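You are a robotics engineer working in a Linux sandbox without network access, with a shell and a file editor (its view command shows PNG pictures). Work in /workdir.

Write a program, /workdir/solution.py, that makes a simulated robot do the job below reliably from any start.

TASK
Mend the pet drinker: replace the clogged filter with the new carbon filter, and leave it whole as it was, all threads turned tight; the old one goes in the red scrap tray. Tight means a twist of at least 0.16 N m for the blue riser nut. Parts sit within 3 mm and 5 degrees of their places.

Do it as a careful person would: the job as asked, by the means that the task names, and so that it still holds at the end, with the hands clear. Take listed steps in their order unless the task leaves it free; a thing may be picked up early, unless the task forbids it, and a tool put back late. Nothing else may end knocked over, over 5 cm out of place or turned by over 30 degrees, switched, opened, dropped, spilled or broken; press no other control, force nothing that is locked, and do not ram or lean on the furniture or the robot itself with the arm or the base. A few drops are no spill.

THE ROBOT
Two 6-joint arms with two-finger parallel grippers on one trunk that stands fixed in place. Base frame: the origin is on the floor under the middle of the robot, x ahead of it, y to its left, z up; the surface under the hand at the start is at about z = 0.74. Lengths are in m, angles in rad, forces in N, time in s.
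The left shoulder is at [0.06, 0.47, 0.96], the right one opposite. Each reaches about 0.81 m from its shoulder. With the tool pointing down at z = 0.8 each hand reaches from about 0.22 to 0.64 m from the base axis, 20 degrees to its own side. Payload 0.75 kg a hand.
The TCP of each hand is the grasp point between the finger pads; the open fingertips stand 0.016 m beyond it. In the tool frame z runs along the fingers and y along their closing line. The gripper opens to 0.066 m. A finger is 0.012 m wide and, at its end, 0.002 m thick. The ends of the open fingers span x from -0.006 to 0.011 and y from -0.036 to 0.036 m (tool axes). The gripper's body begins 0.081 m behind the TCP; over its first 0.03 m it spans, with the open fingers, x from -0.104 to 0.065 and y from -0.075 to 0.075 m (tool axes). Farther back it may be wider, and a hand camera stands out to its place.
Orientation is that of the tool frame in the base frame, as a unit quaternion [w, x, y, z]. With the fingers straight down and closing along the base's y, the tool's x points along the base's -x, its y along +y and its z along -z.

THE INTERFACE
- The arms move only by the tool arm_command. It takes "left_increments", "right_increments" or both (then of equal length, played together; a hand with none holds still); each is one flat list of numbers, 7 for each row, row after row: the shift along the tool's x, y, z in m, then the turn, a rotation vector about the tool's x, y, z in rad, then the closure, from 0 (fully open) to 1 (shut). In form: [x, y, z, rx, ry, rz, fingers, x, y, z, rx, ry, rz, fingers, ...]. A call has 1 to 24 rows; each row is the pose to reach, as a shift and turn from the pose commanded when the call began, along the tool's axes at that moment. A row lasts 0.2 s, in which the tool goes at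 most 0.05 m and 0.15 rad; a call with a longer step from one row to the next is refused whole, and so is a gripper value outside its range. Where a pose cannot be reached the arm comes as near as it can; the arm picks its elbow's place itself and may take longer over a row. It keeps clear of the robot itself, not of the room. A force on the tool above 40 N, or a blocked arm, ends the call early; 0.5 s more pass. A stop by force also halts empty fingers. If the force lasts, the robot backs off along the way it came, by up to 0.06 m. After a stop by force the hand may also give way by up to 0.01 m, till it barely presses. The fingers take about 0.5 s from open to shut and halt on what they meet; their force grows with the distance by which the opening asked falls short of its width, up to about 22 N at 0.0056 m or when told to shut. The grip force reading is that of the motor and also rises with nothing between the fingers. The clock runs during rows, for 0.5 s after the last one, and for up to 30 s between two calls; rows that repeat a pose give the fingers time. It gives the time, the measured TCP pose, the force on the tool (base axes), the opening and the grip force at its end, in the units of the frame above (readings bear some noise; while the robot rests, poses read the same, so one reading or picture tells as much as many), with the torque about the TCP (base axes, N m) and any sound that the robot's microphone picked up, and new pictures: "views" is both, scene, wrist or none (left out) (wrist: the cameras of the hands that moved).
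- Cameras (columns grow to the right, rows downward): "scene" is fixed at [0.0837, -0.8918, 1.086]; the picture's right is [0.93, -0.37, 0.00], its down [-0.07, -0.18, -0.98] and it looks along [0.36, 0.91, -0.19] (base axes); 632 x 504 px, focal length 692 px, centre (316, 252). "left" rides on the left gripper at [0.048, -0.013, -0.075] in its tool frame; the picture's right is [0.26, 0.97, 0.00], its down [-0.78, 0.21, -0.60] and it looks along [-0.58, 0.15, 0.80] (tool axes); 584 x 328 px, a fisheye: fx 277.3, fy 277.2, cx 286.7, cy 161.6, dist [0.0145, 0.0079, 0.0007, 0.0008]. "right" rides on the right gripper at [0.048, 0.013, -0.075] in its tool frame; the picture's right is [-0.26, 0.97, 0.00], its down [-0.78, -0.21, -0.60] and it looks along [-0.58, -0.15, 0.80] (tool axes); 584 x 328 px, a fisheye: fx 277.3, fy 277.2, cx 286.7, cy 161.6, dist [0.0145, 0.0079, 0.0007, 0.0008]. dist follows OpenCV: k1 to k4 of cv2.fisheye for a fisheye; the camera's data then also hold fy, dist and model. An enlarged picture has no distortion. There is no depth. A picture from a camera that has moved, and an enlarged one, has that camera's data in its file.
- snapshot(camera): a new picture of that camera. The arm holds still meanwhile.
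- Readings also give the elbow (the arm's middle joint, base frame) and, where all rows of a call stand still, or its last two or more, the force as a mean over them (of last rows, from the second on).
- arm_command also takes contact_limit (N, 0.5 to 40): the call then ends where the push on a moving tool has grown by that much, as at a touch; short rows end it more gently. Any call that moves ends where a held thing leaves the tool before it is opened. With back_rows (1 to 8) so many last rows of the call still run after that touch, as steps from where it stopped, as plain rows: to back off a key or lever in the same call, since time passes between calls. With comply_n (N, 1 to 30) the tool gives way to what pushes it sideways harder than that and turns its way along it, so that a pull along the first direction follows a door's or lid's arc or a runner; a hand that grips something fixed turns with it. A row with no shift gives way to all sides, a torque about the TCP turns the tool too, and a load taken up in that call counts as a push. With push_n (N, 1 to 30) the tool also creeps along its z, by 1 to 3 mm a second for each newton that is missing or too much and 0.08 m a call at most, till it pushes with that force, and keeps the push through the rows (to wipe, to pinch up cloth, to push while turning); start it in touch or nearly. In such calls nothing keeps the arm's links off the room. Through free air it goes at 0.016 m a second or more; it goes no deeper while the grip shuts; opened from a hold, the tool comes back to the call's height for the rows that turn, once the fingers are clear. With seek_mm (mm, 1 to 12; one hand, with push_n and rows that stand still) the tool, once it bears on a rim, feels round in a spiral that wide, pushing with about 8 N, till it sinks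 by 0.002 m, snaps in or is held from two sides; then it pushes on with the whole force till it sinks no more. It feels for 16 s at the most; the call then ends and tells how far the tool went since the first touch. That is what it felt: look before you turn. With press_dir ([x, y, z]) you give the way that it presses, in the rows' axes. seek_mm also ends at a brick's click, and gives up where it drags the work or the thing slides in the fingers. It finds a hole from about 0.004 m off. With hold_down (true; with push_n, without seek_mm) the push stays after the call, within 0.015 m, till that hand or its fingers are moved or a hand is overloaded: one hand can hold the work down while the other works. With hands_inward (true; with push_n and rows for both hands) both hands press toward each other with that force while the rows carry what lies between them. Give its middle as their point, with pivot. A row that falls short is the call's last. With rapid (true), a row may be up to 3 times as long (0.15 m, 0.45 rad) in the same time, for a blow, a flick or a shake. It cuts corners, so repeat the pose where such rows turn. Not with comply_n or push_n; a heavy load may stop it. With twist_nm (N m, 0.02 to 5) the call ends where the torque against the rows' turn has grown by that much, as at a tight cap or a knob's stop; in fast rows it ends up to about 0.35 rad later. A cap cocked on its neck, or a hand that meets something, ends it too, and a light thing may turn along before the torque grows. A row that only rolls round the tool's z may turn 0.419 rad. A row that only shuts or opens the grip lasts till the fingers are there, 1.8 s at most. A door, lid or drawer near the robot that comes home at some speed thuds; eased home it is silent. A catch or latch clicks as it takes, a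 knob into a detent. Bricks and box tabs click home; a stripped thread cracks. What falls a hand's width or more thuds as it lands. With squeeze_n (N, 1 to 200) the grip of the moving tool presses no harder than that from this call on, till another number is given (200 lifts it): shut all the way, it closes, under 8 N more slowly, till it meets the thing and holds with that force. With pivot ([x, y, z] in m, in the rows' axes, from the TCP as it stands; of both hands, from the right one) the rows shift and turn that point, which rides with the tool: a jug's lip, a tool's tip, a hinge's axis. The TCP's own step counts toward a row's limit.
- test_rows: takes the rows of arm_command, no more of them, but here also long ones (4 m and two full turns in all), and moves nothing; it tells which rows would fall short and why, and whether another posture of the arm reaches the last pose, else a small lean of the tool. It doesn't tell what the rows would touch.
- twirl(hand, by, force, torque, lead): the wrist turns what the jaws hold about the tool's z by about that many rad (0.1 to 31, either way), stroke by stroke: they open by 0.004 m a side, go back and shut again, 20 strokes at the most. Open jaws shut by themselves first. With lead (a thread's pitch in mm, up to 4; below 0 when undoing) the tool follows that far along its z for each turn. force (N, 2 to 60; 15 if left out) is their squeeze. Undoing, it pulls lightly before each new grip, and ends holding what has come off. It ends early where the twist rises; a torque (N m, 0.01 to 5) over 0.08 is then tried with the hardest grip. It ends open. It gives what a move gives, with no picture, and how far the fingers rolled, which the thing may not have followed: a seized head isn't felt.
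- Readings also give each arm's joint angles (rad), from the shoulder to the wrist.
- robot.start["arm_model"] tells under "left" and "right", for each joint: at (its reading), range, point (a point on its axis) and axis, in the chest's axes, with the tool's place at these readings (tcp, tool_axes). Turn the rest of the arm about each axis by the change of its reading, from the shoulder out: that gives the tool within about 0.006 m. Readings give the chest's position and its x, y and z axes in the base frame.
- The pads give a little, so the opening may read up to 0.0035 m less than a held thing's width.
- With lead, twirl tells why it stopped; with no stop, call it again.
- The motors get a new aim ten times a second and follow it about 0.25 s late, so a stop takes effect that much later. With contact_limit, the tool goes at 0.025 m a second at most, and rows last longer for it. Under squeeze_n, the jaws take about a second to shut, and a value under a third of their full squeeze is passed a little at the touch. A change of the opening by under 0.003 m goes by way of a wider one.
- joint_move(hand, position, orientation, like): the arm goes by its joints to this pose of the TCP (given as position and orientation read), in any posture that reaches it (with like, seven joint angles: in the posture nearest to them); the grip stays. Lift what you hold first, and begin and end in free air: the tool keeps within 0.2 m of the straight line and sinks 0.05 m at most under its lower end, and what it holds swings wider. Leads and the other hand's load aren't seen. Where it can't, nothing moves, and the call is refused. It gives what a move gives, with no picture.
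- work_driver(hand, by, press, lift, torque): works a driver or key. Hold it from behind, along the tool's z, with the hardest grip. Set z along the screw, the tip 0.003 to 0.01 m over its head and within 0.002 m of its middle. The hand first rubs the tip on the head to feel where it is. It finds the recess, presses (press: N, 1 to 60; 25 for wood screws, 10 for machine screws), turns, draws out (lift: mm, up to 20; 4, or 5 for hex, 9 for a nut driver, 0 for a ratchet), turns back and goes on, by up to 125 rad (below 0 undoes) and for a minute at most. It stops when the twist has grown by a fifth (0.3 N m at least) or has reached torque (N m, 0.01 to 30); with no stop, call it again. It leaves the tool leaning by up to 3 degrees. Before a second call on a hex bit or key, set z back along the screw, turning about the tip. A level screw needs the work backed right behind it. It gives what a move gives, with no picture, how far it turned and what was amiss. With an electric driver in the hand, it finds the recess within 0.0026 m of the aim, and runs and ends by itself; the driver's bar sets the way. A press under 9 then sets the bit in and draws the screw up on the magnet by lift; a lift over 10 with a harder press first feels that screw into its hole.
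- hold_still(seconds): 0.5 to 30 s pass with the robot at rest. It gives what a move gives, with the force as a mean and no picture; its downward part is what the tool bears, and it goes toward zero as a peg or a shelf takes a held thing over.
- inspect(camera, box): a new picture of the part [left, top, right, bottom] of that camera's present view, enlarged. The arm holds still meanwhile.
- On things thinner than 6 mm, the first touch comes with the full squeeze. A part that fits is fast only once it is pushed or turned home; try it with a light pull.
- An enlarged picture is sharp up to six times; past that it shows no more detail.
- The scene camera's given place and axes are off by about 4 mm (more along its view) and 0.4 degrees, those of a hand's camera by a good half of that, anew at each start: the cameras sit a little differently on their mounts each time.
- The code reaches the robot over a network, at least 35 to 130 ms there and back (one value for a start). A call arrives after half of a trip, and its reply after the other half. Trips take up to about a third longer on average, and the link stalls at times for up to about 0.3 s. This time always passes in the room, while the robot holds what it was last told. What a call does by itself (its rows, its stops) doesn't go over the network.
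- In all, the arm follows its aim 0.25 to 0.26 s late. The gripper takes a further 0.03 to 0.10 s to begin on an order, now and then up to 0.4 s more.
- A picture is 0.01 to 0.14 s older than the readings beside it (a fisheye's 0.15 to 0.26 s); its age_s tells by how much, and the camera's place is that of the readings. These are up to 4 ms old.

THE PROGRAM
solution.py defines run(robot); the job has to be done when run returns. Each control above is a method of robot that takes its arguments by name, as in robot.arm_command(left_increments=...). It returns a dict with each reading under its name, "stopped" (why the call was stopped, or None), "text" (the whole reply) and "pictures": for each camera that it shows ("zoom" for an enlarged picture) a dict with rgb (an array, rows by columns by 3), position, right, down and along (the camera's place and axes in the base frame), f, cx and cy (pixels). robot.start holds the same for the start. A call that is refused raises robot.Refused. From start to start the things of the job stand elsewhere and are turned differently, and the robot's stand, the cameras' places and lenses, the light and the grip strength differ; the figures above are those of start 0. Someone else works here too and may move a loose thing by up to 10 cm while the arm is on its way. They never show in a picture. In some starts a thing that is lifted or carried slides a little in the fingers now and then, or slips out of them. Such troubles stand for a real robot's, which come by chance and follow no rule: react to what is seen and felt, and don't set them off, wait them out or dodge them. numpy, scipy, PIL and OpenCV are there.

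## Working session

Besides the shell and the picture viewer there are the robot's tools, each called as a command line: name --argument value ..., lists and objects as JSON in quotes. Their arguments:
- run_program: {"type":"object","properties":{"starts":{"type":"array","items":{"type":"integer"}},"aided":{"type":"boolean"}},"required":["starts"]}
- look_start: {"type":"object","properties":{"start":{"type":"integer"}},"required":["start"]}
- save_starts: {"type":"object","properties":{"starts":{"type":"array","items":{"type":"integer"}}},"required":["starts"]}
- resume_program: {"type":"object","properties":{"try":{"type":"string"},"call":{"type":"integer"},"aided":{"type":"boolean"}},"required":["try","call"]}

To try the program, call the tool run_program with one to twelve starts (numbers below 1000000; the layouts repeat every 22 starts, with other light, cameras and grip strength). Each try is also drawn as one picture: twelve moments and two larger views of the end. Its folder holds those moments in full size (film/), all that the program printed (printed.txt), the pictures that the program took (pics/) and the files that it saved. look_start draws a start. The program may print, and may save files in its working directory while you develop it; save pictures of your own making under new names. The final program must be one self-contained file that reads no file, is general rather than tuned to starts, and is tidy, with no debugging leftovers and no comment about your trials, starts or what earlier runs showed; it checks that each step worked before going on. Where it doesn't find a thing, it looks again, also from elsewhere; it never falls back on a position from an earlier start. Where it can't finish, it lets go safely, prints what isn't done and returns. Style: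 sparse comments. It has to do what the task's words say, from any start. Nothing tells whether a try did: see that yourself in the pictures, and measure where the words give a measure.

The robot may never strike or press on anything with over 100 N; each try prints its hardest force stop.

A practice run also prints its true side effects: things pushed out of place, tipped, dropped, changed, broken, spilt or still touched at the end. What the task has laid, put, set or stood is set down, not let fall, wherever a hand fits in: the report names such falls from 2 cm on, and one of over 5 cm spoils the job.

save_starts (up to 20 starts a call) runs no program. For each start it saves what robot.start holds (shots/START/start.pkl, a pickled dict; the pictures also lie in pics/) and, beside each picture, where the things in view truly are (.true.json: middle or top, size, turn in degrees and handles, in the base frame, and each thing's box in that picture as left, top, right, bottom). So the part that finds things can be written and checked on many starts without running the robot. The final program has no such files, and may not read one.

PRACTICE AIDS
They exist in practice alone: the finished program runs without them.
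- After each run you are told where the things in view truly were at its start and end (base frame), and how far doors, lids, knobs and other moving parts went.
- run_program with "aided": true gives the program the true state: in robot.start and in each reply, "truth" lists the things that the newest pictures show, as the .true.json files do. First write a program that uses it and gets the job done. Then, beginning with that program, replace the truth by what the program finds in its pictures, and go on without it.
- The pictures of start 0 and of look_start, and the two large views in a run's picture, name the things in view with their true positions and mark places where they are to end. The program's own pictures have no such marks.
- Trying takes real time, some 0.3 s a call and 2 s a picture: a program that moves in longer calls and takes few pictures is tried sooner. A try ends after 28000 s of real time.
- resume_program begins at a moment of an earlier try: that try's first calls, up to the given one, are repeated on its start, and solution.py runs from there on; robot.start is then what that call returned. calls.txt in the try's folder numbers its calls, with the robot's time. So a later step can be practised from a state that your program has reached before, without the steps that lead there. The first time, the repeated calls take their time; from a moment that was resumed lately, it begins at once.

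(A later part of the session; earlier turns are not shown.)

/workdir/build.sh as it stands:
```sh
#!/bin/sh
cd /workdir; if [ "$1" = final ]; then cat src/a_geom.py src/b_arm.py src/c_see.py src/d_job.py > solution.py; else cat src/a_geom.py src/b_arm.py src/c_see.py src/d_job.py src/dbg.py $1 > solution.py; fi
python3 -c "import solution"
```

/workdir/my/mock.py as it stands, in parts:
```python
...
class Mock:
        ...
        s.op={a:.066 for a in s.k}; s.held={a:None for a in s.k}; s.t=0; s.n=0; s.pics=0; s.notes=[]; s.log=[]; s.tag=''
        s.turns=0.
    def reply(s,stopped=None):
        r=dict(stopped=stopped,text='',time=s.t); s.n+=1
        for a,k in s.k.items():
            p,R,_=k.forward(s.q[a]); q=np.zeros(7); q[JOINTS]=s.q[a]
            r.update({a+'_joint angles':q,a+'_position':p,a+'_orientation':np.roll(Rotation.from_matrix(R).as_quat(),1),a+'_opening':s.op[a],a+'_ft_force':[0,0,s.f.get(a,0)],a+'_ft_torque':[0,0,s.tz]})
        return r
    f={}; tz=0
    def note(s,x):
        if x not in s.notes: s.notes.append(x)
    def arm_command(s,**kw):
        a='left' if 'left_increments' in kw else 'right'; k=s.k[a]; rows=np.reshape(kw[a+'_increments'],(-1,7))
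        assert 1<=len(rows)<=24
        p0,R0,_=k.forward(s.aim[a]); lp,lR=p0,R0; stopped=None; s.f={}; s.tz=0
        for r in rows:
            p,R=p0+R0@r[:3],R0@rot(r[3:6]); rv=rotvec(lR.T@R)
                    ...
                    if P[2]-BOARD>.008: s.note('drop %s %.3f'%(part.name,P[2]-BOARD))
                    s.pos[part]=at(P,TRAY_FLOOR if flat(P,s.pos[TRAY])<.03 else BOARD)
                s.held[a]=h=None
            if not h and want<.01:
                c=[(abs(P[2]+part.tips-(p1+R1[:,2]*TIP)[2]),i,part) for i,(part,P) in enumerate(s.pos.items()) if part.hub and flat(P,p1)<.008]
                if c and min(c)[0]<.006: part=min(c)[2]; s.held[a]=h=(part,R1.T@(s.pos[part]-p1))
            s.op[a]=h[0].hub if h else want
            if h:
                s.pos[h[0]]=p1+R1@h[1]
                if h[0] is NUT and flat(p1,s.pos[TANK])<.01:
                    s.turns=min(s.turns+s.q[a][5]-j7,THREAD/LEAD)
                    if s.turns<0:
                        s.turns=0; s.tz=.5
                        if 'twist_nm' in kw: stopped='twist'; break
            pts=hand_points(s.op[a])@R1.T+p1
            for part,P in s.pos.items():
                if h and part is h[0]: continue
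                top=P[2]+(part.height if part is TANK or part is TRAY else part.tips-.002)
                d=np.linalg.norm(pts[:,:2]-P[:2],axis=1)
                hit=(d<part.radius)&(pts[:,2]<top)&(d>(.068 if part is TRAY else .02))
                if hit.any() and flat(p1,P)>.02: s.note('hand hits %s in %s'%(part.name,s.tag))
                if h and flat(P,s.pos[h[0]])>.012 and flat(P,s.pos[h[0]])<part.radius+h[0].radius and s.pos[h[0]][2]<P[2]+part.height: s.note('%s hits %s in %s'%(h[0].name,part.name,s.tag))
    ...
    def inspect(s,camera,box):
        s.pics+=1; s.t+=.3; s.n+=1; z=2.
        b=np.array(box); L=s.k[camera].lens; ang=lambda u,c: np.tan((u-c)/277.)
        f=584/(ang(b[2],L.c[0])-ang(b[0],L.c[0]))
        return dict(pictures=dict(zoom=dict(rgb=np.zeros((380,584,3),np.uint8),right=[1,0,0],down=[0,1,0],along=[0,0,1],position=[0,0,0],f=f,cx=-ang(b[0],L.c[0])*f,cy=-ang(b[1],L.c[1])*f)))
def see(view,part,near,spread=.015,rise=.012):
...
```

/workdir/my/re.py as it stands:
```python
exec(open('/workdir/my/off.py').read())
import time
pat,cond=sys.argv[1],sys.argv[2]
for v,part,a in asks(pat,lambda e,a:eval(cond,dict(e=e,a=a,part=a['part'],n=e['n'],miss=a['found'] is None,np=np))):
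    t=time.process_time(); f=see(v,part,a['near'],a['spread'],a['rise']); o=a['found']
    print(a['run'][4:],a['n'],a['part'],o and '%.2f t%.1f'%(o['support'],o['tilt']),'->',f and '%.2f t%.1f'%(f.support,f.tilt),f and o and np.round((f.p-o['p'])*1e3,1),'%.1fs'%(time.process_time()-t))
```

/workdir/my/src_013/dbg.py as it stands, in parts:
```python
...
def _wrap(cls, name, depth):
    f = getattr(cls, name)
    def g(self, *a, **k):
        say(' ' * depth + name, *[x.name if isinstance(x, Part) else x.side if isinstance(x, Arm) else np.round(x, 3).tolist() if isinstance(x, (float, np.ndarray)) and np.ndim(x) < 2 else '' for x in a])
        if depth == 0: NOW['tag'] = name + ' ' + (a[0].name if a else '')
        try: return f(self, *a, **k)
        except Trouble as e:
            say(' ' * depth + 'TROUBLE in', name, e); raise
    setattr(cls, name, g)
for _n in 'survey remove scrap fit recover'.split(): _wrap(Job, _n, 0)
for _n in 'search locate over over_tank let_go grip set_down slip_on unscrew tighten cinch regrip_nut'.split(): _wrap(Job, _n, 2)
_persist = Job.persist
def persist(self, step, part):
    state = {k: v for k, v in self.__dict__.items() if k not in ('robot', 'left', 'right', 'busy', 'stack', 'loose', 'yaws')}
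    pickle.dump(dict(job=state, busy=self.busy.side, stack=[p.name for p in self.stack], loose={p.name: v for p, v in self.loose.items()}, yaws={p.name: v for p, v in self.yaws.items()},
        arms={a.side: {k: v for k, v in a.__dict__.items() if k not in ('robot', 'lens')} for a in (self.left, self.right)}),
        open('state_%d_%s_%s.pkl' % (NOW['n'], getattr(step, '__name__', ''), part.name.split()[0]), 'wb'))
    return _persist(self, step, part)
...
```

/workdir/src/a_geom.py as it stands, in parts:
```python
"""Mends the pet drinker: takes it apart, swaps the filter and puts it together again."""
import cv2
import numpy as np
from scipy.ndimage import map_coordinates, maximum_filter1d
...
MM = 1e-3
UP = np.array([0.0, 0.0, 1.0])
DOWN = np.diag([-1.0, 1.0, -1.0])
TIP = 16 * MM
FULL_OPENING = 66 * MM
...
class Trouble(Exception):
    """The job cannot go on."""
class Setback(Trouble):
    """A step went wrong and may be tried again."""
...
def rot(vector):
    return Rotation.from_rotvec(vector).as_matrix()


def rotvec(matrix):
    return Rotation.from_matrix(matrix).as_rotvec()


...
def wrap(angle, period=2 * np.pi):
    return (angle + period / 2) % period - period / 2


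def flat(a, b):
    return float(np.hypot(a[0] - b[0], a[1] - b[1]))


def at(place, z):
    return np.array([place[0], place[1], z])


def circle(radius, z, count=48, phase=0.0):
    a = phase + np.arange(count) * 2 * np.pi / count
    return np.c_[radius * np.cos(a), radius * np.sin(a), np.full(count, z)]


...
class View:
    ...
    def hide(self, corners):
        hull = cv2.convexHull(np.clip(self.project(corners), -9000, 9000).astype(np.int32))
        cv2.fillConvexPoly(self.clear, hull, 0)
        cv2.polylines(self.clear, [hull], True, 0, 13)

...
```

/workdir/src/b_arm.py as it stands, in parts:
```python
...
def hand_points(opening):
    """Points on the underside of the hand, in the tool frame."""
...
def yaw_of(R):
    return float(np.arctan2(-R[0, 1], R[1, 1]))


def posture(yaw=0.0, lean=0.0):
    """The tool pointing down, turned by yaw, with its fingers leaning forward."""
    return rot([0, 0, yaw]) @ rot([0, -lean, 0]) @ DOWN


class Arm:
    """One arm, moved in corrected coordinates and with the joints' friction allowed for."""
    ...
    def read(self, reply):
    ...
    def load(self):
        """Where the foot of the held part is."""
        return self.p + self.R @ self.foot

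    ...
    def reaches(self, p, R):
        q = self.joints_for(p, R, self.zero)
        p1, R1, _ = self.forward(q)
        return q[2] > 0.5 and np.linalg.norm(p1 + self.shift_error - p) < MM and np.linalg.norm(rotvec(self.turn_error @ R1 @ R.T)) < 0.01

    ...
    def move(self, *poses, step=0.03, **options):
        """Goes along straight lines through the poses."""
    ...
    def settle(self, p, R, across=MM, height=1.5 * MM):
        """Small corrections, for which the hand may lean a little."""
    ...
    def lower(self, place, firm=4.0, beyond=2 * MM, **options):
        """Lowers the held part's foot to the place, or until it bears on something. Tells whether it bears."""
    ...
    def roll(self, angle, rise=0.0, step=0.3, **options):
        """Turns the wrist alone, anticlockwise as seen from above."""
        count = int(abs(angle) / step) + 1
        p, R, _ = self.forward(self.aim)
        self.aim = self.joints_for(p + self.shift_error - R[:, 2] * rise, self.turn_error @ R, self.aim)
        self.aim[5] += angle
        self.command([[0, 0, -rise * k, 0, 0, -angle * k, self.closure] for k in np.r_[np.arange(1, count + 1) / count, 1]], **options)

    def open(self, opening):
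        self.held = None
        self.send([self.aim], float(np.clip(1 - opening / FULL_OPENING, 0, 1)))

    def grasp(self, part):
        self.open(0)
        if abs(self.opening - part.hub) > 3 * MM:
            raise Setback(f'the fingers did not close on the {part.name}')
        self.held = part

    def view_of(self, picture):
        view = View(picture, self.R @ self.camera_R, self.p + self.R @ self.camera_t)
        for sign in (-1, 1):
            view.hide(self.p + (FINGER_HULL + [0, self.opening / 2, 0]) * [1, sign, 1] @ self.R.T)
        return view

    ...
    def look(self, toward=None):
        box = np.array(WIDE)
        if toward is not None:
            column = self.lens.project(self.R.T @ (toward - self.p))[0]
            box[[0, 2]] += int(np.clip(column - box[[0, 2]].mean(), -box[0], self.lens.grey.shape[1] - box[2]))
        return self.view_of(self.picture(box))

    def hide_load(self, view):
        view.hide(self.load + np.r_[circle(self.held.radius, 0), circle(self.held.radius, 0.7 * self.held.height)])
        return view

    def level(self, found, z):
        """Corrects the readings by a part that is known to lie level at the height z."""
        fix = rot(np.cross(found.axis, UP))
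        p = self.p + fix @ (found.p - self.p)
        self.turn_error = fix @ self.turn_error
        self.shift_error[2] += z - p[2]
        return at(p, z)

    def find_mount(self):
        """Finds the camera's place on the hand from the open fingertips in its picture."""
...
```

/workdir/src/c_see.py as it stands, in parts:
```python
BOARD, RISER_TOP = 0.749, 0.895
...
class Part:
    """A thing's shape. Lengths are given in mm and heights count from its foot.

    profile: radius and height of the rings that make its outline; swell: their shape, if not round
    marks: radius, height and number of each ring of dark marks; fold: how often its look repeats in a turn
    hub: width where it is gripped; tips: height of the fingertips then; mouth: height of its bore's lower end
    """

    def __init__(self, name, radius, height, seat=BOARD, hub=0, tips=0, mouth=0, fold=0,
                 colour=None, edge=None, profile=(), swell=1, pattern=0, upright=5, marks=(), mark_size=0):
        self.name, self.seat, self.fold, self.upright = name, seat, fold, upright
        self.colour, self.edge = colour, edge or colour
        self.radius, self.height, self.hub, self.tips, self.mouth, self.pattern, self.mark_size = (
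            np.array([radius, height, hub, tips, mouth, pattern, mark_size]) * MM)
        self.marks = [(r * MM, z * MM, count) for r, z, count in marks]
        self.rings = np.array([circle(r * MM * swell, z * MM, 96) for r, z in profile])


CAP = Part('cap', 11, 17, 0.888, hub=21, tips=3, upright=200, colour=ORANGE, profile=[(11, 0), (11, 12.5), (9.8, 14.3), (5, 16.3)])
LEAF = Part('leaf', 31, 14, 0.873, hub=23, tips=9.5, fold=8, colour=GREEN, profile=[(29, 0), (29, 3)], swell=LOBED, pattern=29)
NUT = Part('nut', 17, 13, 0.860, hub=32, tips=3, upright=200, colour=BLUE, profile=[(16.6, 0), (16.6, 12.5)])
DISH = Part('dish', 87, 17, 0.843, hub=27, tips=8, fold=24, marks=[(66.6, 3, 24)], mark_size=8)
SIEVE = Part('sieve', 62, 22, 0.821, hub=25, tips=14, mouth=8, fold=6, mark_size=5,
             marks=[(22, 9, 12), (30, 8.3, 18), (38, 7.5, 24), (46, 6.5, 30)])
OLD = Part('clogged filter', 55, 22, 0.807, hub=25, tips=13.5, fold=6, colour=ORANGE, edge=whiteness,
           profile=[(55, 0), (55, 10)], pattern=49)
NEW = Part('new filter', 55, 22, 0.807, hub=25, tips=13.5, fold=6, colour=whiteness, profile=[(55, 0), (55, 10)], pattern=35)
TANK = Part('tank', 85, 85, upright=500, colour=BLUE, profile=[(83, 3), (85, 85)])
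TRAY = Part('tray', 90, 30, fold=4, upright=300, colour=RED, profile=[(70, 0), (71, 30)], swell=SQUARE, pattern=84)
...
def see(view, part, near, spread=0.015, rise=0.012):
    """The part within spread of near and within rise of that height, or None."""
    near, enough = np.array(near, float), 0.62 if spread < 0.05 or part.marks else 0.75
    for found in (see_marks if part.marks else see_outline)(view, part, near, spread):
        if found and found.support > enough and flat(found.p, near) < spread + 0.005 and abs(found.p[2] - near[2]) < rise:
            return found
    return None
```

```bash
cd /workdir; mv my/re.py my/again.py; rm -rf my/__pycache__; python3 my/again.py '013*' '"filter" in part'
```

```text
start0 11 new filter 1.00 t6.5 -> 1.00 t6.7 [ 0. -0.  0.] 0.3s
start0 14 new filter 0.85 t6.4 -> 0.98 t5.2 [-0.9  0.7  0.4] 0.3s
start0 16 new filter 1.00 t0.8 -> 1.00 t0.8 [-0.  0.  0.] 0.2s
start0 161 clogged filter 1.00 t0.7 -> 1.00 t0.8 [ 0. -0. -0.] 0.2s
start0 169 clogged filter 0.92 t1.5 -> 0.92 t1.6 [ 0.  -0.  -0.1] 0.2s
start0 178 clogged filter 1.00 t0.5 -> 1.00 t0.6 [ 0. -0. -0.] 0.2s
start0 181 clogged filter 1.00 t0.7 -> 1.00 t0.7 [-0.   0.1  0.1] 0.2s
start0 185 clogged filter 1.00 t0.1 -> 1.00 t0.2 [ 0. -0.  0.] 0.2s
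start0 196 clogged filter 1.00 t0.3 -> 1.00 t0.4 [ 0. -0.  0.] 0.2s
start0 198 clogged filter 0.82 t0.8 -> 0.82 t1.1 [-0.  0. -0.] 0.3s
start0 205 clogged filter 1.00 t2.9 -> 1.00 t3.0 [ 0.4 -0.  -1.2] 0.2s
start0 207 new filter 1.00 t0.4 -> 1.00 t0.5 [ 0.  -0.  -0.2] 0.2s
start0 218 new filter 1.00 t1.3 -> 1.00 t1.3 [-0. -0.  0.] 0.2s
start0 220 new filter 1.00 t1.5 -> 1.00 t1.6 [ 0.  -0.  -0.1] 0.2s
start0 226 new filter 0.99 t0.6 -> 0.99 t0.7 [-0.  0. -0.] 0.2s
start0 231 new filter 1.00 t1.2 -> 1.00 t1.2 [ 0. -0. -0.] 0.2s
start0 238 new filter 1.00 t0.9 -> 1.00 t0.8 [ 0.1 -0.  -0.2] 0.2s
start0 240 new filter 0.87 t0.4 -> 0.88 t0.5 [ 0. -0.  0.] 0.3s
start0 241 new filter 0.75 t0.3 -> 0.76 t0.2 [ 0.  0. -0.] 0.3s
start0 243 new filter 0.87 t1.1 -> 0.88 t1.0 [ 0.1 -0.  -0.1] 0.3s
start0 255 new filter 1.00 t0.5 -> 1.00 t0.7 [ 0.   0.  -0.2] 0.1s
start1 9 new filter 0.93 t3.3 -> 1.00 t3.7 [ 1.9 -1.2 -0.3] 0.2s
start1 12 new filter None -> 0.92 t2.0 None 0.1s
start1 14 new filter 0.93 t2.4 -> 1.00 t4.7 [1.  0.5 0.1] 0.1s
start1 16 new filter None -> 1.00 t1.8 None 0.1s
start1 18 new filter 0.92 t2.2 -> 0.99 t4.8 [0.3 0.4 1.9] 0.1s
start1 20 new filter 0.96 t1.7 -> 1.00 t2.3 [ 0.1  0.5 -0. ] 0.2s
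start16 8 new filter 1.00 t3.1 -> 1.00 t3.2 [-0. -0.  0.] 0.3s
start16 12 new filter 0.76 t3.8 -> 1.00 t3.0 [-3.3 -1.9  2.7] 0.3s
start16 14 new filter 0.77 t0.0 -> 1.00 t0.5 [-3.4 -1.1  3.5] 0.2s
start16 155 clogged filter 1.00 t0.5 -> 1.00 t0.4 [ 0.  -0.  -0.1] 0.2s
start16 163 clogged filter 0.89 t0.6 -> 0.90 t0.7 [-0.  -0.   0.1] 0.2s
start16 171 clogged filter 1.00 t0.3 -> 1.00 t0.4 [ 0. -0.  0.] 0.2s
start16 174 clogged filter 1.00 t1.2 -> 1.00 t1.2 [0. 0. 0.] 0.2s
start16 178 clogged filter 1.00 t0.2 -> 1.00 t0.1 [-0.  0.  0.] 0.2s
start16 188 clogged filter 0.98 t0.1 -> 0.98 t0.1 [-0. -0.  0.] 0.2s
start16 190 clogged filter 1.00 t0.7 -> 1.00 t0.7 [0. 0. 0.] 0.2s
start16 197 clogged filter 1.00 t0.9 -> 1.00 t0.9 [-0.  0. -0.] 0.2s
start16 202 new filter 1.00 t0.6 -> 1.00 t0.6 [-0.   0.  -0.1] 0.2s
start16 208 new filter 1.00 t0.6 -> 1.00 t0.5 [-0.  0. -0.] 0.2s
start16 210 new filter 0.88 t0.7 -> 0.88 t0.6 [-0.   0.   0.1] 0.4s
start16 211 new filter 0.87 t1.3 -> 0.90 t0.9 [ 0.2  0.1 -0.6] 0.2s
start16 213 new filter 0.90 t1.2 -> 0.90 t1.2 [ 0.   0.  -0.1] 0.2s
start16 226 new filter 1.00 t0.4 -> 1.00 t0.3 [ 0.   0.  -0.2] 0.2s
start19 8 new filter 0.85 t2.6 -> 0.86 t2.4 [ 0. -0.  0.] 0.3s
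start19 11 new filter 0.80 t3.5 -> 1.00 t2.3 [-2.8 -2.   0.7] 0.2s
start3 10 new filter 1.00 t0.7 -> 1.00 t0.6 [-0.   0.  -0.1] 0.2s
start3 14 new filter 1.00 t1.0 -> 1.00 t1.0 [-0. -0.  0.] 0.2s
start3 163 clogged filter 1.00 t0.3 -> 1.00 t0.2 [ 0.  0. -0.] 0.2s
start3 173 clogged filter 1.00 t1.2 -> 1.00 t1.2 [-0. -0.  0.] 0.2s
start3 183 clogged filter 1.00 t0.3 -> 1.00 t0.2 [ 0.  0. -0.] 0.2s
start3 186 clogged filter 1.00 t0.5 -> 1.00 t0.5 [ 0.  0. -0.] 0.2s
start3 190 clogged filter 1.00 t0.1 -> 1.00 t0.1 [0. 0. 0.] 0.2s
start3 197 clogged filter 1.00 t0.4 -> 1.00 t0.4 [ 0.  0. -0.] 0.2s
start3 199 clogged filter 0.91 t1.0 -> 0.89 t1.0 [ 0.   0.  -0.1] 0.3s
start3 206 clogged filter 1.00 t0.3 -> 1.00 t0.4 [-0.  -0.   0.1] 0.2s
start3 211 new filter 1.00 t0.3 -> 1.00 t0.4 [-0. -0. -0.] 0.2s
start3 219 new filter 0.97 t0.2 -> 0.95 t0.3 [-0.  0.  0.] 0.2s
start3 221 new filter 0.95 t1.1 -> 0.95 t1.2 [-0. -0.  0.] 0.2s
start3 222 new filter 0.82 t1.1 -> 0.81 t1.2 [ 0. -0.  0.] 0.3s
start3 224 new filter 0.89 t0.5 -> 0.90 t0.5 [ 0.  -0.   0.1] 0.2s
start3 235 new filter 1.00 t0.4 -> 1.00 t0.4 [-0. -0.  0.] 0.2s
start9 10 new filter 1.00 t1.0 -> 1.00 t1.1 [ 0.  -0.   0.1] 0.2s
start9 14 new filter 1.00 t1.3 -> 1.00 t1.5 [-0.4  0.1  1. ] 0.2s
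start9 149 clogged filter 1.00 t0.4 -> 1.00 t0.5 [-0.  0.  0.] 0.1s
start9 161 clogged filter 0.98 t0.7 -> 1.00 t0.8 [-0.  -0.   0.1] 0.1s
start9 168 clogged filter 1.00 t1.2 -> 1.00 t1.0 [ 0.2  0.1 -0.4] 0.2s
start9 172 clogged filter None -> None None 0.3s
start9 176 clogged filter 1.00 t1.2 -> 0.99 t1.1 [ 0.  -0.   0.1] 0.3s
start9 179 clogged filter 0.99 t0.5 -> 0.98 t0.6 [-0.1 -0.1  0.2] 0.2s
start9 183 clogged filter 1.00 t0.2 -> 1.00 t0.2 [ 0.  0. -0.] 0.2s
start9 189 clogged filter 1.00 t0.4 -> 1.00 t0.3 [-0. -0.  0.] 0.2s
start9 191 clogged filter 1.00 t0.7 -> 1.00 t0.7 [0. 0. 0.] 0.2s
start9 202 clogged filter 0.99 t1.2 -> 0.99 t1.2 [ 0.   0.  -0.1] 0.2s
start9 204 new filter 1.00 t0.3 -> 1.00 t0.3 [-0. -0.  0.] 0.2s
start9 210 new filter 1.00 t0.5 -> 1.00 t0.5 [ 0.  0. -0.] 0.2s
start9 212 new filter 1.00 t0.7 -> 1.00 t0.7 [-0.  0.  0.] 0.2s
start9 220 new filter 1.00 t0.3 -> 1.00 t0.3 [-0.  -0.1  0.1] 0.2s
start9 225 new filter 1.00 t1.1 -> 1.00 t1.1 [ 0.  0. -0.] 0.2s
start9 232 new filter None -> 1.00 t0.8 None 0.2s
start9 234 new filter 0.95 t1.2 -> 0.95 t1.2 [ 0. -0. -0.] 0.2s
start9 235 new filter 0.87 t1.7 -> 0.89 t1.5 [ 0.   0.1 -0. ] 0.3s
start9 237 new filter 0.92 t0.6 -> 0.92 t0.8 [-0.1 -0.1  0.1] 0.2s
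start9 248 new filter 1.00 t0.4 -> 1.00 t0.5 [ 0.   0.  -0.1] 0.2s
```

```bash
cd /workdir; cat > src/d_job.py <<'EOF'


# The drinker's board, and the places on it that are tried first, from the drinker's axis.
BOARD_SPAN = np.array([(-0.195, -0.4), (0.135, 0.4)])
HANDOVER = (-0.14, -0.08)
PLACES = {CAP: (-0.11, 0.33), LEAF: (-0.04, 0.345), NUT: (0.04, 0.345), DISH: (0.04, 0.21), SIEVE: (-0.128, 0.195)}
LEANS = np.radians([0, 10, 17, 24, 31])
HOVER = RISER_TOP + 0.04
TRAY_FLOOR = BOARD + 4 * MM
DISH_FLOOR = DISH.seat + 3 * MM
LEAD = 2 * MM / (2 * np.pi)
THREAD = 12 * MM
WRIST = 2.85
TIGHT = 0.26


class Job:
    def __init__(self, robot):
        self.robot = robot
        self.left, self.right = Arm(robot, 'left'), Arm(robot, 'right')
        self.stack, self.loose, self.yaws = [OLD, SIEVE, DISH, NUT, LEAF, CAP], {}, {}
        self.tank = self.middle = self.dish_yaw = self.busy = None
        self.tank_turn, self.doubted = 0.0, False
        self.to_do = [(self.remove, part) for part in self.stack[::-1]] + [(self.scrap, OLD)]
        self.to_do += [(self.fit, part) for part in (NEW, SIEVE, DISH, NUT, LEAF, CAP)] + [(self.scrap, OLD)]

    # Room to move

    def obstacles(self, but=None):
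        """Everything on the board, as upright tubes: middle, inner radius, outer radius and top."""
        places = [(part, place) for part, place in self.loose.items() if part is not but]
        things = []
        if self.tank is not None:
            places += [(part, at(self.tank, part.seat)) for part in self.stack + [TANK]]
            things += [(self.tank, 0, 7 * MM, RISER_TOP)]
        for part, place in places:
            things += [(place, part.hollow, part.radius, place[2] + part.height)]
            if part.hollow:
                things += [(place, 0, part.radius, place[2] + 3 * MM), (place, 0, part.hub / 2, place[2] + part.height * (part.hub > 0))]
        return things

    def lowest(self, points, p, gap, but=None):
        """The least height of the TCP over p at which these points, given from it, touch nothing."""
        z = BOARD - points[:, 2].min()
        for middle, inner, outer, top in self.obstacles(but):
            distance = np.linalg.norm(points[:, :2] + p[:2] - middle[:2], axis=1)
            over = (distance > inner - gap) & (distance < outer + gap)
            if over.any():
                z = max(z, top - points[over, 2].min())
        return z

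    def rest(self, arm):
        side = np.sign(arm.shoulder[1])
        self.travel(arm, np.array([0.3, side * 0.42, 0.97]), posture())

    def travel(self, arm, p, R):
        """Goes to the pose over everything in the way, and no higher than that takes."""
        other, self.busy = self.busy, None
        if other not in (None, arm):
            self.rest(other)
        self.busy = arm
        spin = UP * (yaw_of(R) - arm.yaw)
        tip = rotvec(rot(-spin) @ R @ arm.R.T)
        count = int(max(flat(arm.p, p) / 0.028, np.linalg.norm(spin + tip) / 0.11)) + 2
        poses = [(arm.p + (p - arm.p) * k, rot(spin * k) @ rot(tip * k) @ arm.R) for k in np.linspace(0, 1, count)]
        heights = []
        for p1, R1 in poses:
            points = hand_points(arm.opening if arm.held else FULL_OPENING) @ R1.T
            if arm.held:
                points = np.r_[points, R1 @ arm.foot + np.concatenate([circle(arm.held.radius * k, 0, 24) for k in (0, 0.3, 0.65, 1)])]
            heights.append(max(self.lowest(points, p1, 0.02, arm.held) + 0.012, BOARD + 0.025 - points[:, 2].min()))
        heights = maximum_filter1d(heights, 3)
        heights[0], heights[-1] = max(heights[0], arm.p[2]), max(heights[-1], p[2])
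        heights = np.minimum(np.maximum.accumulate(heights), np.maximum.accumulate(heights[::-1])[::-1])
        heights = np.maximum(heights, [p1[2] for p1, _ in poses])
        poses = [(at(p1, z), R1) for (p1, R1), z in zip(poses, heights)]
        arm.move(poses[0], *poses, poses[-1], (p, R), step=0.035, closure=None if arm.held else 0)

    def grip_pose(self, part, place, R):
        lean = np.hypot(*R[:2, 2])
        return place + UP * (part.tips + (4 + 4 * lean) * MM) - R @ [8 * MM * lean, 0, TIP - 4 * MM]

    def hold(self, arm, part, place, lean=0.0, slack=0.0):
        """An orientation in which the hand can work on the part at that place, or None."""
        outward = np.arctan2(*(place - arm.shoulder)[1::-1])
        farther = rot(UP * outward)[:, 0] * slack
        for yaw in np.radians([0, 20, -20, 40, -40, 65, -65, 90, -90, 115, -115]) + (outward if lean else 0):
            R = posture(yaw, lean)
            p, points = self.grip_pose(part, place, R), hand_points(part.hub + 0.022) @ R.T
            if (abs(yaw) < 2.2 and self.lowest(points[points[:, 2] > 0], p, 0.008 + slack / 2, part) < p[2] - 0.004
                    and self.lowest(points, p, 0.001 + slack / 2, part) < p[2] + 0.004
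                    and p[0] + points[:, 0].max() + slack < self.middle[0] + BOARD_SPAN[1, 0] + 0.06):
                return R if np.hypot(*p[:2]) > 0.22 + slack and all(arm.reaches(p + farther + UP * up, R) for up in (0, 0.05)) else None
        return None

    def leans(self, arm, part, *places, slack=0.005):
        """The leans with which the hand can work at all these places, least first."""
        return (lean for lean in LEANS if all(self.hold(arm, part, place, lean, slack) is not None for place in places))

    def serves(self, arm, part, place, slack=0.005):
        """The lean with which that hand can take the part from there to where it belongs, or None."""
        if arm is self.left:
            return None if self.hold(arm, part, place, 0, slack) is None else 0.0
        tray = self.loose.pop(TRAY)
        lean = next(self.leans(arm, part, place, at(tray, TRAY_FLOOR), slack=slack), None)
        self.loose[TRAY] = tray
        return lean

    def free_spot(self, part, arm, lean=0.0, taker=None):
        """A place where this hand can put the part down and from which the taker can carry on."""
        low, high = self.middle + BOARD_SPAN + np.array([[1], [-1]]) * (0.6 * part.radius + 0.015)
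        spots = np.mgrid[low[0]:high[0]:0.005, low[1]:high[1]:0.005].reshape(2, -1).T
        for middle, _, radius, _ in self.obstacles(part):
            spots = spots[np.linalg.norm(spots - middle[:2], axis=1) > radius + part.radius + 0.014]
        for hand in arm, taker or arm:
            spots = spots[np.linalg.norm(spots - hand.shoulder[:2], axis=1) < (0.575 if hand is self.left else 0.635)]
        wish = self.middle + (PLACES.get(part, HANDOVER) if taker is not self.right else HANDOVER)
        spots = spots[np.argsort(np.linalg.norm(spots - wish, axis=1))]
        while len(spots):
            spot = at(spots[0], BOARD)
            if self.hold(arm, part, spot, lean, 0.01) is not None and (not taker or self.serves(taker, part, spot, 0.012) is not None):
                return spot
            spots = spots[np.linalg.norm(spots - spots[0], axis=1) > 0.012]
        return None

    # Looking

    def sight(self, view, part, near, spread=0.015, rise=0.012):
        if part in self.stack and part is not CAP:
            view.hide(at(self.tank, 0) + np.r_[circle(7 * MM, part.seat + part.height), circle(7 * MM, RISER_TOP)])
        found = see(view, part, near, spread, rise)
        return found if found and found.p[0] < self.middle[0] + BOARD_SPAN[1, 0] + 0.03 else None

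    def search(self, part, hint, levels=(BOARD,)):
        """Looks over the board from place to place, beginning at the hint."""
        places = self.middle + np.array([(x, y) for x in (-0.15, -0.02, 0.1) for y in np.arange(-0.36, 0.4, 0.18)])
        for place in [hint[:2], *places[np.argsort(np.linalg.norm(places - hint[:2], axis=1))]]:
            arm = min(self.left, self.right, key=lambda a: flat(place, a.shoulder))
            out = place - [0.04, 0] - arm.shoulder[:2]
            p = arm.shoulder[:2] + out * min(1, 0.52 / np.linalg.norm(out))
            self.travel(arm, at(p * max(1, 0.25 / np.linalg.norm(p)), 0.95), posture())
            view = arm.look(toward=at(place, BOARD))
            for z in levels:
                near, spread = (place, 0.2) if z == BOARD else (self.tank, TANK.radius)
                found = self.sight(view, part, at(near, z), spread, 0.03)
                if found:
                    return at(found.p, z)
        raise Trouble(f'the {part.name} is nowhere to be seen')

    def note_tank(self, found):
        self.tank = found.p[:2]
        if DISH in self.stack:
            if self.dish_yaw is not None:
                self.tank_turn += wrap(found.yaw - self.dish_yaw, 2 * np.pi / DISH.fold)
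            self.dish_yaw = found.yaw

    def tank_sign(self):
        """The part that shows where the tank is."""
        return DISH if DISH in self.stack else TANK

    def over_tank(self):
        """Takes the empty left hand over the riser and measures its place from there."""
        arm, part = self.left, self.tank_sign()
        for _ in range(5):
            if flat(arm.p, self.tank) > 4 * MM or abs(arm.p[2] - HOVER) > 0.008 or abs(arm.yaw) > 0.1 or arm.closure:
                self.travel(arm, at(self.tank, HOVER), posture())
            view = arm.look()
            found = self.sight(view, part, at(self.tank, part.seat), 0.12, 0.015)
            if not found:
                self.tank = self.search(TANK, self.tank)[:2]
                continue
            self.note_tank(found)
            if flat(arm.p, self.tank) < 6 * MM:
                return view
        raise Trouble('the drinker cannot be made out')

    def over(self, arm, part, lean=0.0):
        """Takes the empty hand over a loose part and measures its place from there."""
        for _ in range(5):
            place = self.loose[part]
            R = self.hold(arm, part, place, lean)
            if R is None:
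                raise Setback(f'the {part.name} has to be reached in another way')
            self.travel(arm, self.grip_pose(part, place, R) + UP * 0.04, R)
            arm.find_mount()
            view = arm.look()
            found = self.sight(view, part, place, 0.04, 0.02) or self.sight(view, part, place, 0.12, 0.02)
            if not found:
                self.locate(part)
                if part in self.stack:
                    raise Setback(f'the {part.name} is on the riser')
                continue
            if arm is self.right and part.edge is whiteness and place[2] == BOARD and found.tilt < 9:
                self.loose[part] = arm.level(found, BOARD)
                if found.tilt < 1.5 and flat(found.p, place) < 0.012:
                    return self.loose[part], R
                continue
            self.loose[part] = at(found.p, place[2])
            if flat(found.p, place) < 0.012:
                height = np.clip(found.p[2], place[2] - 0.012, place[2] + (0.02 if part.fold else 1.5 * MM))
                return at(found.p, height), rot(np.cross(UP, found.axis) * (part.fold > 0 and found.tilt > 3)) @ R
        raise Setback(f'the {part.name} does not keep its place')

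    def over_tray(self, R, height):
        """Takes the right hand over the tray and measures its place from there."""
        arm = self.right
        for _ in range(3):
            tray = self.loose[TRAY]
            self.travel(arm, self.grip_pose(OLD, at(tray, TRAY_FLOOR), R) + UP * height, R)
            view = arm.look()
            found = self.sight(view, TRAY, tray, 0.04, 0.025)
            self.loose[TRAY] = at(found.p, BOARD) if found else self.search(TRAY, tray)
            if found and flat(found.p, tray) < 0.015:
                return view
        raise Setback('the tray does not keep its place')

    def locate(self, part):
        """Finds a part that is not where it was thought to be."""
        hint = self.loose.pop(part, self.tank)
        if flat(hint, self.tank) < 0.05:
            found = self.sight(self.over_tank(), part, at(self.tank, part.seat + 0.005), 0.006, 0.013)
            if found:
                self.stack += [] if part in self.stack else [part]
                return
        self.stack = [other for other in self.stack if other is not part]
        self.loose[part] = self.search(part, hint, [BOARD, DISH_FLOOR if DISH in self.stack else part.seat + 0.02])

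    def in_hand(self, arm, view=None):
        """Measures how the held part sits in the fingers."""
        found = see(view or arm.look(), arm.held, arm.load, 0.01, 0.012)
        if found:
            arm.foot = arm.R.T @ (found.p - arm.p)
        return found

    def survey(self):
        arm = self.left
        found = see(arm.view_of(self.robot.start['pictures']['left']), DISH, at(arm.p, DISH.seat), 0.45, 0.035)
        self.rest(self.right)
        for y in (0.1, 0.25, 0.0, 0.4):
            if not found:
                self.travel(arm, np.array([0.3, y, 1.03]), posture())
                found = see(arm.look(), DISH, at(arm.p, DISH.seat), 0.45, 0.035)
        if not found:
            raise Trouble('the drinker is nowhere to be seen')
        self.tank = self.middle = arm.level(found, DISH.seat)[:2]
        self.travel(arm, at(self.tank, HOVER + 0.012), posture())
        arm.find_mount()
        for _ in range(3):
            found = self.sight(arm.look(), DISH, at(self.tank, DISH.seat), 0.12, 0.03)
            if found:
                self.tank = self.middle = arm.level(found, DISH.seat)[:2]
                if found.tilt < 1 and flat(arm.p, self.tank) < 0.01:
                    break
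            self.travel(arm, at(self.tank, HOVER), posture())
        for part, side in (NEW, (-0.1, -0.18)), (TRAY, (0.0, -0.3)):
            self.loose[part] = self.search(part, self.middle + side)
        for lean in islice(self.leans(self.right, NEW, self.loose[NEW], slack=0.02), 1):
            with suppress(Setback):
                self.over(self.right, NEW, lean)

    # Handling

    def grip(self, arm, part, place, R):
        p = self.grip_pose(part, place, R)
        arm.move((at(p, arm.p[2]), R), (p + UP * 0.008, R), closure=1 - (part.hub + 0.02) / FULL_OPENING, step=0.015)
        arm.move((p + UP * MM, R), step=0.004)
        arm.settle(p, R)
        arm.grasp(part)
        arm.foot = arm.R.T @ (place - arm.p)

    def take(self, arm, part, lean=0.0):
        place, R = self.over(arm, part, lean)
        self.grip(arm, part, place, R)
        arm.move((arm.p + UP * 0.02, arm.R), step=0.007)
        return self.in_hand(arm)

    def let_go(self, arm, z):
        arm.open(arm.opening + 0.014)
        arm.move((at(arm.p, z), arm.R), step=0.015)
        arm.open(FULL_OPENING)

    def set_down(self, arm, spot, R):
        part = arm.held
        self.travel(arm, spot + UP * 0.04 - R @ arm.foot, R)
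        found = self.in_hand(arm)
        if found and part.fold and 3 < found.tilt < 20:
            R = rot(np.cross(found.axis, UP)) @ arm.R
        arm.move((spot + UP * 0.009 - R @ arm.foot, R), step=0.012)
        arm.settle(spot + UP * 0.009 - R @ arm.foot, R, across=2 * MM, height=4 * MM)
        arm.lower(spot - UP * 3 * MM, beyond=0)
        self.loose[part] = at(arm.load, spot[2])
        self.let_go(arm, arm.p[2] + 0.04)
        found = self.sight(arm.look(), part, self.loose[part])
        if not found:
            raise Setback(f'the {part.name} is not where it was put')
        self.loose[part] = at(found.p, spot[2])

    def park(self, arm, lean=0.0, spot=None):
        """Puts the held part down on a free place of the board."""
        part = arm.held
        for taker in self.right if part is OLD else self.left, arm if arm is self.left else None, None:
            spot = self.free_spot(part, arm, lean, taker) if spot is None else spot
        R = None if spot is None else self.hold(arm, part, spot, lean)
        if R is None:
            raise Trouble(f'there is no room for the {part.name}')
        self.set_down(arm, spot, R)

    def pass_on(self, part, taker):
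        """Moves a part to where the taker can use it."""
        for arm in sorted((self.left, self.right), key=lambda a: a is not self.left):
            for lean in self.leans(arm, part, self.loose[part], slack=0.003):
                spot = self.free_spot(part, arm, lean, taker)
                if spot is not None:
                    self.take(arm, part, lean)
                    return self.park(arm, lean, spot)
        raise Trouble(f'the {part.name} cannot be reached or passed on')

    # The nut

    def regrip_nut(self, wrist, z):
        """Rolls the open hand to that wrist angle and grips the nut about its axis. Returns the nut's height."""
        arm = self.left
        arm.open(0.052)
        arm.roll(wrist - arm.q[5])
        view = arm.look()
        dish = self.sight(view, DISH, at(self.tank, DISH.seat))
        if not dish:
            raise Setback('the drinker is not where it was')
        self.note_tank(dish)
        nut = self.sight(view, NUT, at(self.tank, z), 0.006)
        if nut and abs(nut.p[2] - z) > 2.5 * MM:
            z = float(np.clip(nut.p[2], NUT.seat, NUT.seat + THREAD))
        arm.settle(self.grip_pose(NUT, at(self.tank, z), DOWN), posture(arm.yaw), across=1.2 * MM, height=2.5 * MM)
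        arm.grasp(NUT)
        arm.held = None
        return z

    def unscrew(self, z):
        arm = self.left
        arm.held, straight = None, arm.q[5]
        arm.roll(0.6, step=0.08)
        z += 0.6 * LEAD
        for _ in range(12):
            last = z + (straight + WRIST) * LEAD > NUT.seat + THREAD + 0.5 * MM and arm.q[5] < straight
            turn = (straight if last else WRIST) - arm.q[5]
            arm.roll(turn, rise=0.8 * turn * LEAD)
            if arm.stopped:
                raise Setback('the nut does not turn')
            z += turn * LEAD
            if last:
                low = arm.p[2]
                arm.move((arm.p + UP * 0.006, arm.R), step=0.002, touching=True)
                if arm.push > -7 and arm.p[2] > low + 2 * MM:
                    arm.held = NUT
                    return
                arm.move((at(arm.p, low), arm.R), step=0.003, touching=True)
                z -= 2 * MM
            z += self.regrip_nut(-WRIST, min(z, NUT.seat + THREAD)) - min(z, NUT.seat + THREAD)
        raise Setback('the nut does not come off')

    def tighten(self):
        arm = self.left
        nut = self.sight(self.over_tank(), NUT, at(self.tank, NUT.seat + THREAD / 2), 0.006)
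        if not nut:
            self.locate(NUT)
            raise Setback('the nut is not on the riser')
        z = float(np.clip(nut.p[2] + MM, NUT.seat, NUT.seat + THREAD))
        arm.move((self.grip_pose(NUT, at(self.tank, z), DOWN) + UP * 2 * MM, DOWN), closure=0.2, step=0.012)
        free = [0.08]
        for _ in range(12):
            z = self.regrip_nut(WRIST, z)
            arm.move((arm.p - UP * 2 * MM, arm.R), touching=True)
            while arm.q[5] > 0.1 - WRIST:
                slow = z < NUT.seat + 4 * MM
                before, turn = arm.q[5], max(-WRIST - arm.q[5], -1.45 if slow else -6)
                arm.roll(turn, rise=turn * LEAD, step=0.066 if slow else 0.3, twist_nm=0.11)
                z = max(z + (arm.q[5] - before) * LEAD, NUT.seat)
                if not arm.stopped and arm.twist < np.median(free) + 0.08:
                    free.append(arm.twist)
                elif self.cinch(np.median(free) + TIGHT, z):
                    self.let_go(arm, HOVER)
                    return arm.roll(-arm.yaw)
        raise Setback('the nut does not go tight')

    def cinch(self, twist, z):
        """Turns on in small steps until the wrist reads that twist. Tells whether it did."""
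        arm = self.left
        if arm.q[5] < 0.8 - WRIST:
            self.regrip_nut(0, z)
        arm.move((arm.p - UP * 2 * MM, arm.R), touching=True)
        turn, readings = self.tank_turn, []
        for step in range(14):
            arm.roll(-0.055)
            readings.append(arm.twist)
            if arm.twist > twist + 0.03 or (step and min(readings[-2:]) > twist - 0.02):
                return True
            if step >= 4 and max(readings) < twist - TIGHT + 0.07:
                return False
            if step % 3 == 2:
                dish = self.sight(arm.look(), DISH, at(self.tank, DISH.seat))
                if dish:
                    self.note_tank(dish)
                if abs(self.tank_turn - turn) > 0.2:
                    break
        return np.median(readings[-3:]) > twist - 0.07

    # The steps of the job

    def remove(self, part):
        arm = self.left
        if part not in self.stack:
            if flat(self.loose[part], self.tank) < TANK.radius + part.radius:
                self.pass_on(part, self.left)
            return
        found = self.sight(self.over_tank(), part, at(self.tank, part.seat + 0.005), 0.006, 0.013)
        if not found:
            self.locate(part)
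            raise Setback(f'the {part.name} is not seen on the riser')
        self.yaws.setdefault(NEW if part is OLD else part, found.yaw - self.tank_turn)
        z = part.seat if found.p[2] < part.seat + 3 * MM else found.p[2]
        self.grip(arm, part, at(self.tank, z), DOWN)
        if part is NUT:
            self.unscrew(z)
        self.stack.remove(part)
        self.dish_yaw = self.dish_yaw if DISH in self.stack else None
        arm.move((arm.p + UP * 0.008, arm.R), step=0.003)
        arm.move((at(self.tank, arm.p[2] + max(RISER_TOP + 0.012 - arm.load[2], 0.012)), arm.R), step=0.01)
        self.park(arm)

    def scrap(self, part):
        arm = self.right
        for _ in range(3):
            tray = self.loose.pop(TRAY)
            lean = next(self.leans(arm, part, at(tray, TRAY_FLOOR)), None)
            R = self.hold(arm, part, at(tray, TRAY_FLOOR), lean or 0)
            self.loose[TRAY] = tray
            if R is None:
                raise Trouble('the tray is out of reach')
            if flat(self.loose[part], tray) < 0.03:
                found = self.sight(self.over_tray(R, 0.07), part, at(self.loose[TRAY], TRAY_FLOOR), 0.02, 0.02)
                if found and found.tilt < 6 and found.p[2] < TRAY_FLOOR + 0.012:
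                    return
            if self.serves(arm, part, self.loose[part]) is None:
                self.pass_on(part, arm)
            self.over(arm, part, self.serves(arm, part, self.loose[part], 0) or 0)
            self.over_tray(R, 0.07)
            lean = self.serves(arm, part, self.loose[part])
            if lean is not None:
                self.take(arm, part, lean)
                self.lay_in_tray(lean)
        raise Setback('the clogged filter does not lie flat in the tray')

    def lay_in_tray(self, lean):
        arm, tray = self.right, self.loose.pop(TRAY)
        R = self.hold(arm, OLD, at(tray, TRAY_FLOOR), lean)
        self.loose[TRAY] = tray
        if R is None:
            raise Setback('the tray has to be reached in another way')
        self.travel(arm, at(tray, TRAY_FLOOR + 0.045) - R @ arm.foot, R)
        view = arm.hide_load(arm.look())
        found = self.sight(view, TRAY, tray, 0.04, 0.025) or self.sight(view, TRAY, tray, 0.12, 0.025)
        if found and flat(found.p, tray) > 0.012:
            self.loose[TRAY] = at(found.p, BOARD)
            raise Setback('the tray is not where it was')
        self.set_down(arm, at(tray, TRAY_FLOOR), R)

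    def check_tank(self):
        """Looks past a held part that is about to hide the open tank."""
        arm = self.left
        self.travel(arm, at(self.tank + [0, arm.held.radius + 0.085], HOVER), posture())
        view = arm.hide_load(arm.look(toward=at(self.tank, BOARD + TANK.height)))
        if not self.sight(view, TANK, at(self.tank, BOARD), 0.02, 0.02) and not self.doubted:
            self.doubted = True
            raise Setback('the drinker is not where it was')

    def slip_on(self, part, found):
        """Puts the held part over the riser and lowers it to its seat."""
        arm, on_dish = self.left, DISH in self.stack
        yaw = wrap(self.yaws[part] + self.tank_turn - found.yaw + arm.yaw, 2 * np.pi / part.fold) if found and part.fold else 0
        if not on_dish:
            self.check_tank()
        R, top = posture(yaw), RISER_TOP - part.mouth
        self.travel(arm, at(self.tank, top + 0.012) - R @ arm.foot, R)
        for shift in np.array([(0, 0), (0, 0), (2.5, 0), (-2.5, 0), (0, 2.5), (0, -2.5)]) * MM:
            view = arm.look()
            found = self.in_hand(arm, view)
            if found and part.fold and found.tilt > 2.5:
                if found.tilt > 12:
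                    raise Setback(f'the {part.name} sits askew in the fingers')
                R = rot(np.cross(found.axis, UP)) @ arm.R
            if on_dish:
                dish = self.sight(arm.hide_load(view), DISH, at(self.tank, DISH.seat))
                if not dish:
                    raise Setback('the drinker is not where it was')
                self.note_tank(dish)
            arm.settle(at(self.tank + shift, top + 0.008) - R @ arm.foot, R, across=1.2 * MM, height=5 * MM)
            arm.lower(at(self.tank + shift, top - 0.007), beyond=MM)
            if arm.load[2] < top - (3.5 if part is CAP else 5) * MM:
                break
            arm.move((at(arm.p, arm.p[2] + top + 0.01 - arm.load[2]), R), step=0.005)
        else:
            raise Setback(f'the {part.name} does not go on the riser')
        seat = part.seat + (THREAD if part is NUT else 0)
        if part is CAP:
            self.press_cap()
        else:
            arm.move((arm.p + UP * (seat + 0.006 - arm.load[2]), arm.R), step=0.008, touching=True, contact_limit=12)
            if arm.load[2] < seat + 0.012:
                arm.lower(at(arm.load, seat - 0.003), firm=5, beyond=0)
        if arm.load[2] > seat + 0.005:
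            raise Setback(f'the {part.name} sticks on the riser')
        self.loose.pop(part, None)
        self.stack.append(part)
        self.let_go(arm, HOVER)

    def press_cap(self):
        arm = self.left
        for depth in np.array([3, 5, 7, 9, 11, 13]) * MM:
            arm.move((arm.p - UP * depth, arm.R), step=0.003, touching=True)
            if arm.push > (10 if 'snap' in arm.told else 24):
                break

    def fit(self, part):
        arm = self.left
        arm.told = ''
        if part not in self.stack:
            if self.serves(arm, part, self.loose[part]) is None:
                self.pass_on(part, arm)
            if self.busy is not arm or flat(arm.p, self.tank) > 0.01:
                self.over_tank()
            self.slip_on(part, self.take(arm, part))
        if part is NUT:
            self.tighten()
        found = self.sight(self.over_tank(), part, at(self.tank, part.seat + 0.003), 0.006)
        if not found or found.tilt > 4 or found.p[2] > part.seat + 3 * MM or (part is CAP and 'snap' not in arm.told and not self.doubted):
            self.doubted = True
            self.remove(part)
            raise Setback(f'the {part.name} was not seated')

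    def free_hand(self):
        """Puts down or lets go of what the working hand holds, and lifts it clear."""
        arm = self.busy
        if arm.held:
            on_riser = flat(arm.p, self.tank) < 0.02
            arm.move((arm.p + UP * (max(RISER_TOP + 0.012 - arm.load[2], 0) if on_riser else 0.02), arm.R), step=0.01)
            self.park(arm, LEANS[np.argmin(np.abs(LEANS - np.arccos(-arm.R[2, 2])))] * (not on_riser))
        else:
            arm.open(min(FULL_OPENING, max(arm.opening + 0.014, 0.03)))
            arm.move((at(arm.p, max(arm.p[2], min(arm.p[2] + 0.06, HOVER))), arm.R), step=0.015)
            if abs(arm.q[5]) > 2:
                arm.roll(-arm.q[5])

    def persist(self, step, part):
        self.doubted, failed, lost = False, False, None
        for _ in range(8):
            try:
                if failed:
                    self.free_hand()
                if lost is not None:
                    self.loose[part] = lost
                    self.locate(part)
                    lost = None
                return step(part)
            except Setback as setback:
                failed = True
                lost = self.busy.load if isinstance(setback, Slip) else lost
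                print(f'{setback}: trying again')
        raise Trouble(f'the {part.name} gave trouble too often')

    def run(self):
        self.survey()
        while self.to_do:
            if self.to_do[0][0] == self.scrap and NEW not in self.stack and self.serves(self.right, OLD, self.loose[OLD]) is None:
                self.to_do[:2] = self.to_do[1::-1]
            self.persist(*self.to_do[0])
            self.to_do.pop(0)
        self.rest(self.busy)

    def give_up(self, reason):
        for action in (self.free_hand, lambda: self.rest(self.busy)) if self.busy else ():
            with suppress(Trouble, self.robot.Refused):
                action()
        steps = dict.fromkeys(f'{step.__name__} the {part.name}' for step, part in self.to_do)
        print(f'Not finished, as {reason}. Not done: {", ".join(steps) or "moving the hands clear"}.')


def run(robot):
    job = Job(robot)
    try:
        job.run()
        print('The drinker is mended.')
    except (Trouble, robot.Refused) as reason:
        job.give_up(reason)
EOF
python3 - <<'EOF'
s=open('src/a_geom.py').read()
s=s.replace('import cv2\n','from contextlib import suppress\nfrom itertools import islice\n\nimport cv2\n',1)
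open('src/a_geom.py','w').write(s)
s=open('src/c_see.py').read()
s=s.replace("hub: width where it is gripped; tips","hollow: radius within its rim; hub: width where it is gripped; tips")
s=s.replace("seat=BOARD, hub=0,","seat=BOARD, hollow=0, hub=0,")
s=s.replace("""        self.radius, self.height, self.hub, self.tips, self.mouth, self.pattern, self.mark_size = (
            np.array([radius, height, hub, tips, mouth, pattern, mark_size]) * MM)""","""        self.radius, self.height, self.hollow, self.hub, self.tips, self.mouth, self.pattern, self.mark_size = (
            np.array([radius, height, hollow, hub, tips, mouth, pattern, mark_size]) * MM)""")
s=s.replace("Part('dish', 87, 17, 0.843, hub=27","Part('dish', 87, 17, 0.843, hollow=76, hub=27")
open('src/c_see.py','w').write(s)
s=open('src/dbg.py').read()
s=s.replace("setattr(cls, name, g)","g.__name__ = name; setattr(cls, name, g)")
s=s.replace("'survey remove scrap fit recover'","'survey remove scrap fit free_hand'")
s=s.replace("let_go grip","let_go over_tray pass_on park check_tank press_cap lay_in_tray grip")
s=s.replace("'stack', 'loose', 'yaws')}","'stack', 'loose', 'yaws', 'to_do')}")
s=s.replace("pickle.dump(dict(job=state,","pickle.dump(dict(job=state, to_do=[(f.__name__, p.name) for f, p in self.to_do],")
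open('src/dbg.py','w').write(s)
s=open('my/mock.py').read()
s=s.replace("""            if h:
                s.pos[h[0]]=p1+R1@h[1]
""","""            if h:
                s.pos[h[0]]=p1+R1@h[1]
                floor=(h[0].seat+(s.turns*LEAD if h[0] is NUT else 0)) if flat(p1,s.pos[TANK])<.02 else TRAY_FLOOR if flat(p1,s.pos[TRAY])<.03 else BOARD
                s.f={a:max(0,floor-s.pos[h[0]][2])*3000}
                if h[0] is CAP and s.f[a]>8: s.text='heard: snap'
""")
s=s.replace("r=dict(stopped=stopped,text='',time=s.t); s.n+=1","r=dict(stopped=stopped,text=s.text,time=s.t); s.n+=1; s.text=''")
s=s.replace("    f={}; tz=0","    f={}; tz=0; text=''")
s=s.replace("return dict(pictures=","return dict(text='',pictures=")
open('my/mock.py','w').write(s)
EOF
./build.sh; timeout 550 python3 my/mock.py 0 1 19
```

```text
== 0 tank [0.43  0.052] new [-0.149 -0.212]
the drinker is not where it was: trying again
the drinker is not where it was: trying again
the drinker is not where it was: trying again
The drinker is mended.
   cap[-108, 332] 50 leaf[-41, 344] 73 nut[40, 345] 183 dish[42, 212] 207 siev[-128, 197] 230 clog[-142, -82] 254 clog[45, -310] 293 new [0, 0] 381 siev[0, 0] 437 dish[0, 0] 491 nut[0, 0] 641 leaf[0, 0] 664 cap[0, 0] 687 clog[45, -310] 695
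   calls 408 pics 96 t 699 cpu 13 ['miss tank in fit new filter', 'miss tank in fit sieve', 'miss tank in fit dish']
== 1 tank [0.43  0.152] new [ 0.015 -0.144]
the drinker is not where it was: trying again
the drinker is not where it was: trying again
the drinker is not where it was: trying again
The drinker is mended.
   cap[-108, 332] 53 leaf[-41, 344] 77 nut[40, 345] 188 dish[42, 212] 211 siev[-128, 197] 234 clog[-142, -82] 258 clog[45, -310] 297 new [0, 0] 384 siev[0, 0] 440 dish[0, 0] 494 nut[0, 0] 646 leaf[0, 0] 670 cap[0, 0] 692 clog[45, -310] 701
   calls 409 pics 96 t 705 cpu 15 ['miss tank in fit new filter', 'miss tank in fit sieve', 'miss tank in fit dish']
== 19 tank [0.53  0.152] new [-0.164 -0.09 ]
the drinker is not where it was: trying again
the drinker is not where it was: trying again
the drinker is not where it was: trying again
The drinker is mended.
   cap[-108, 332] 56 leaf[-41, 344] 79 nut[40, 345] 189 dish[42, 212] 213 siev[-128, 197] 236 clog[-147, 48] 260 new [0, 0] 321 clog[45, -310] 380 siev[0, 0] 445 dish[0, 0] 499 nut[0, 0] 650 leaf[0, 0] 673 cap[0, 0] 696 clog[45, -310] 705
   calls 412 pics 98 t 710 cpu 16 ['miss new filter in ', 'miss tank in fit new filter', 'miss tank in fit sieve', 'miss tank in fit dish']
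```

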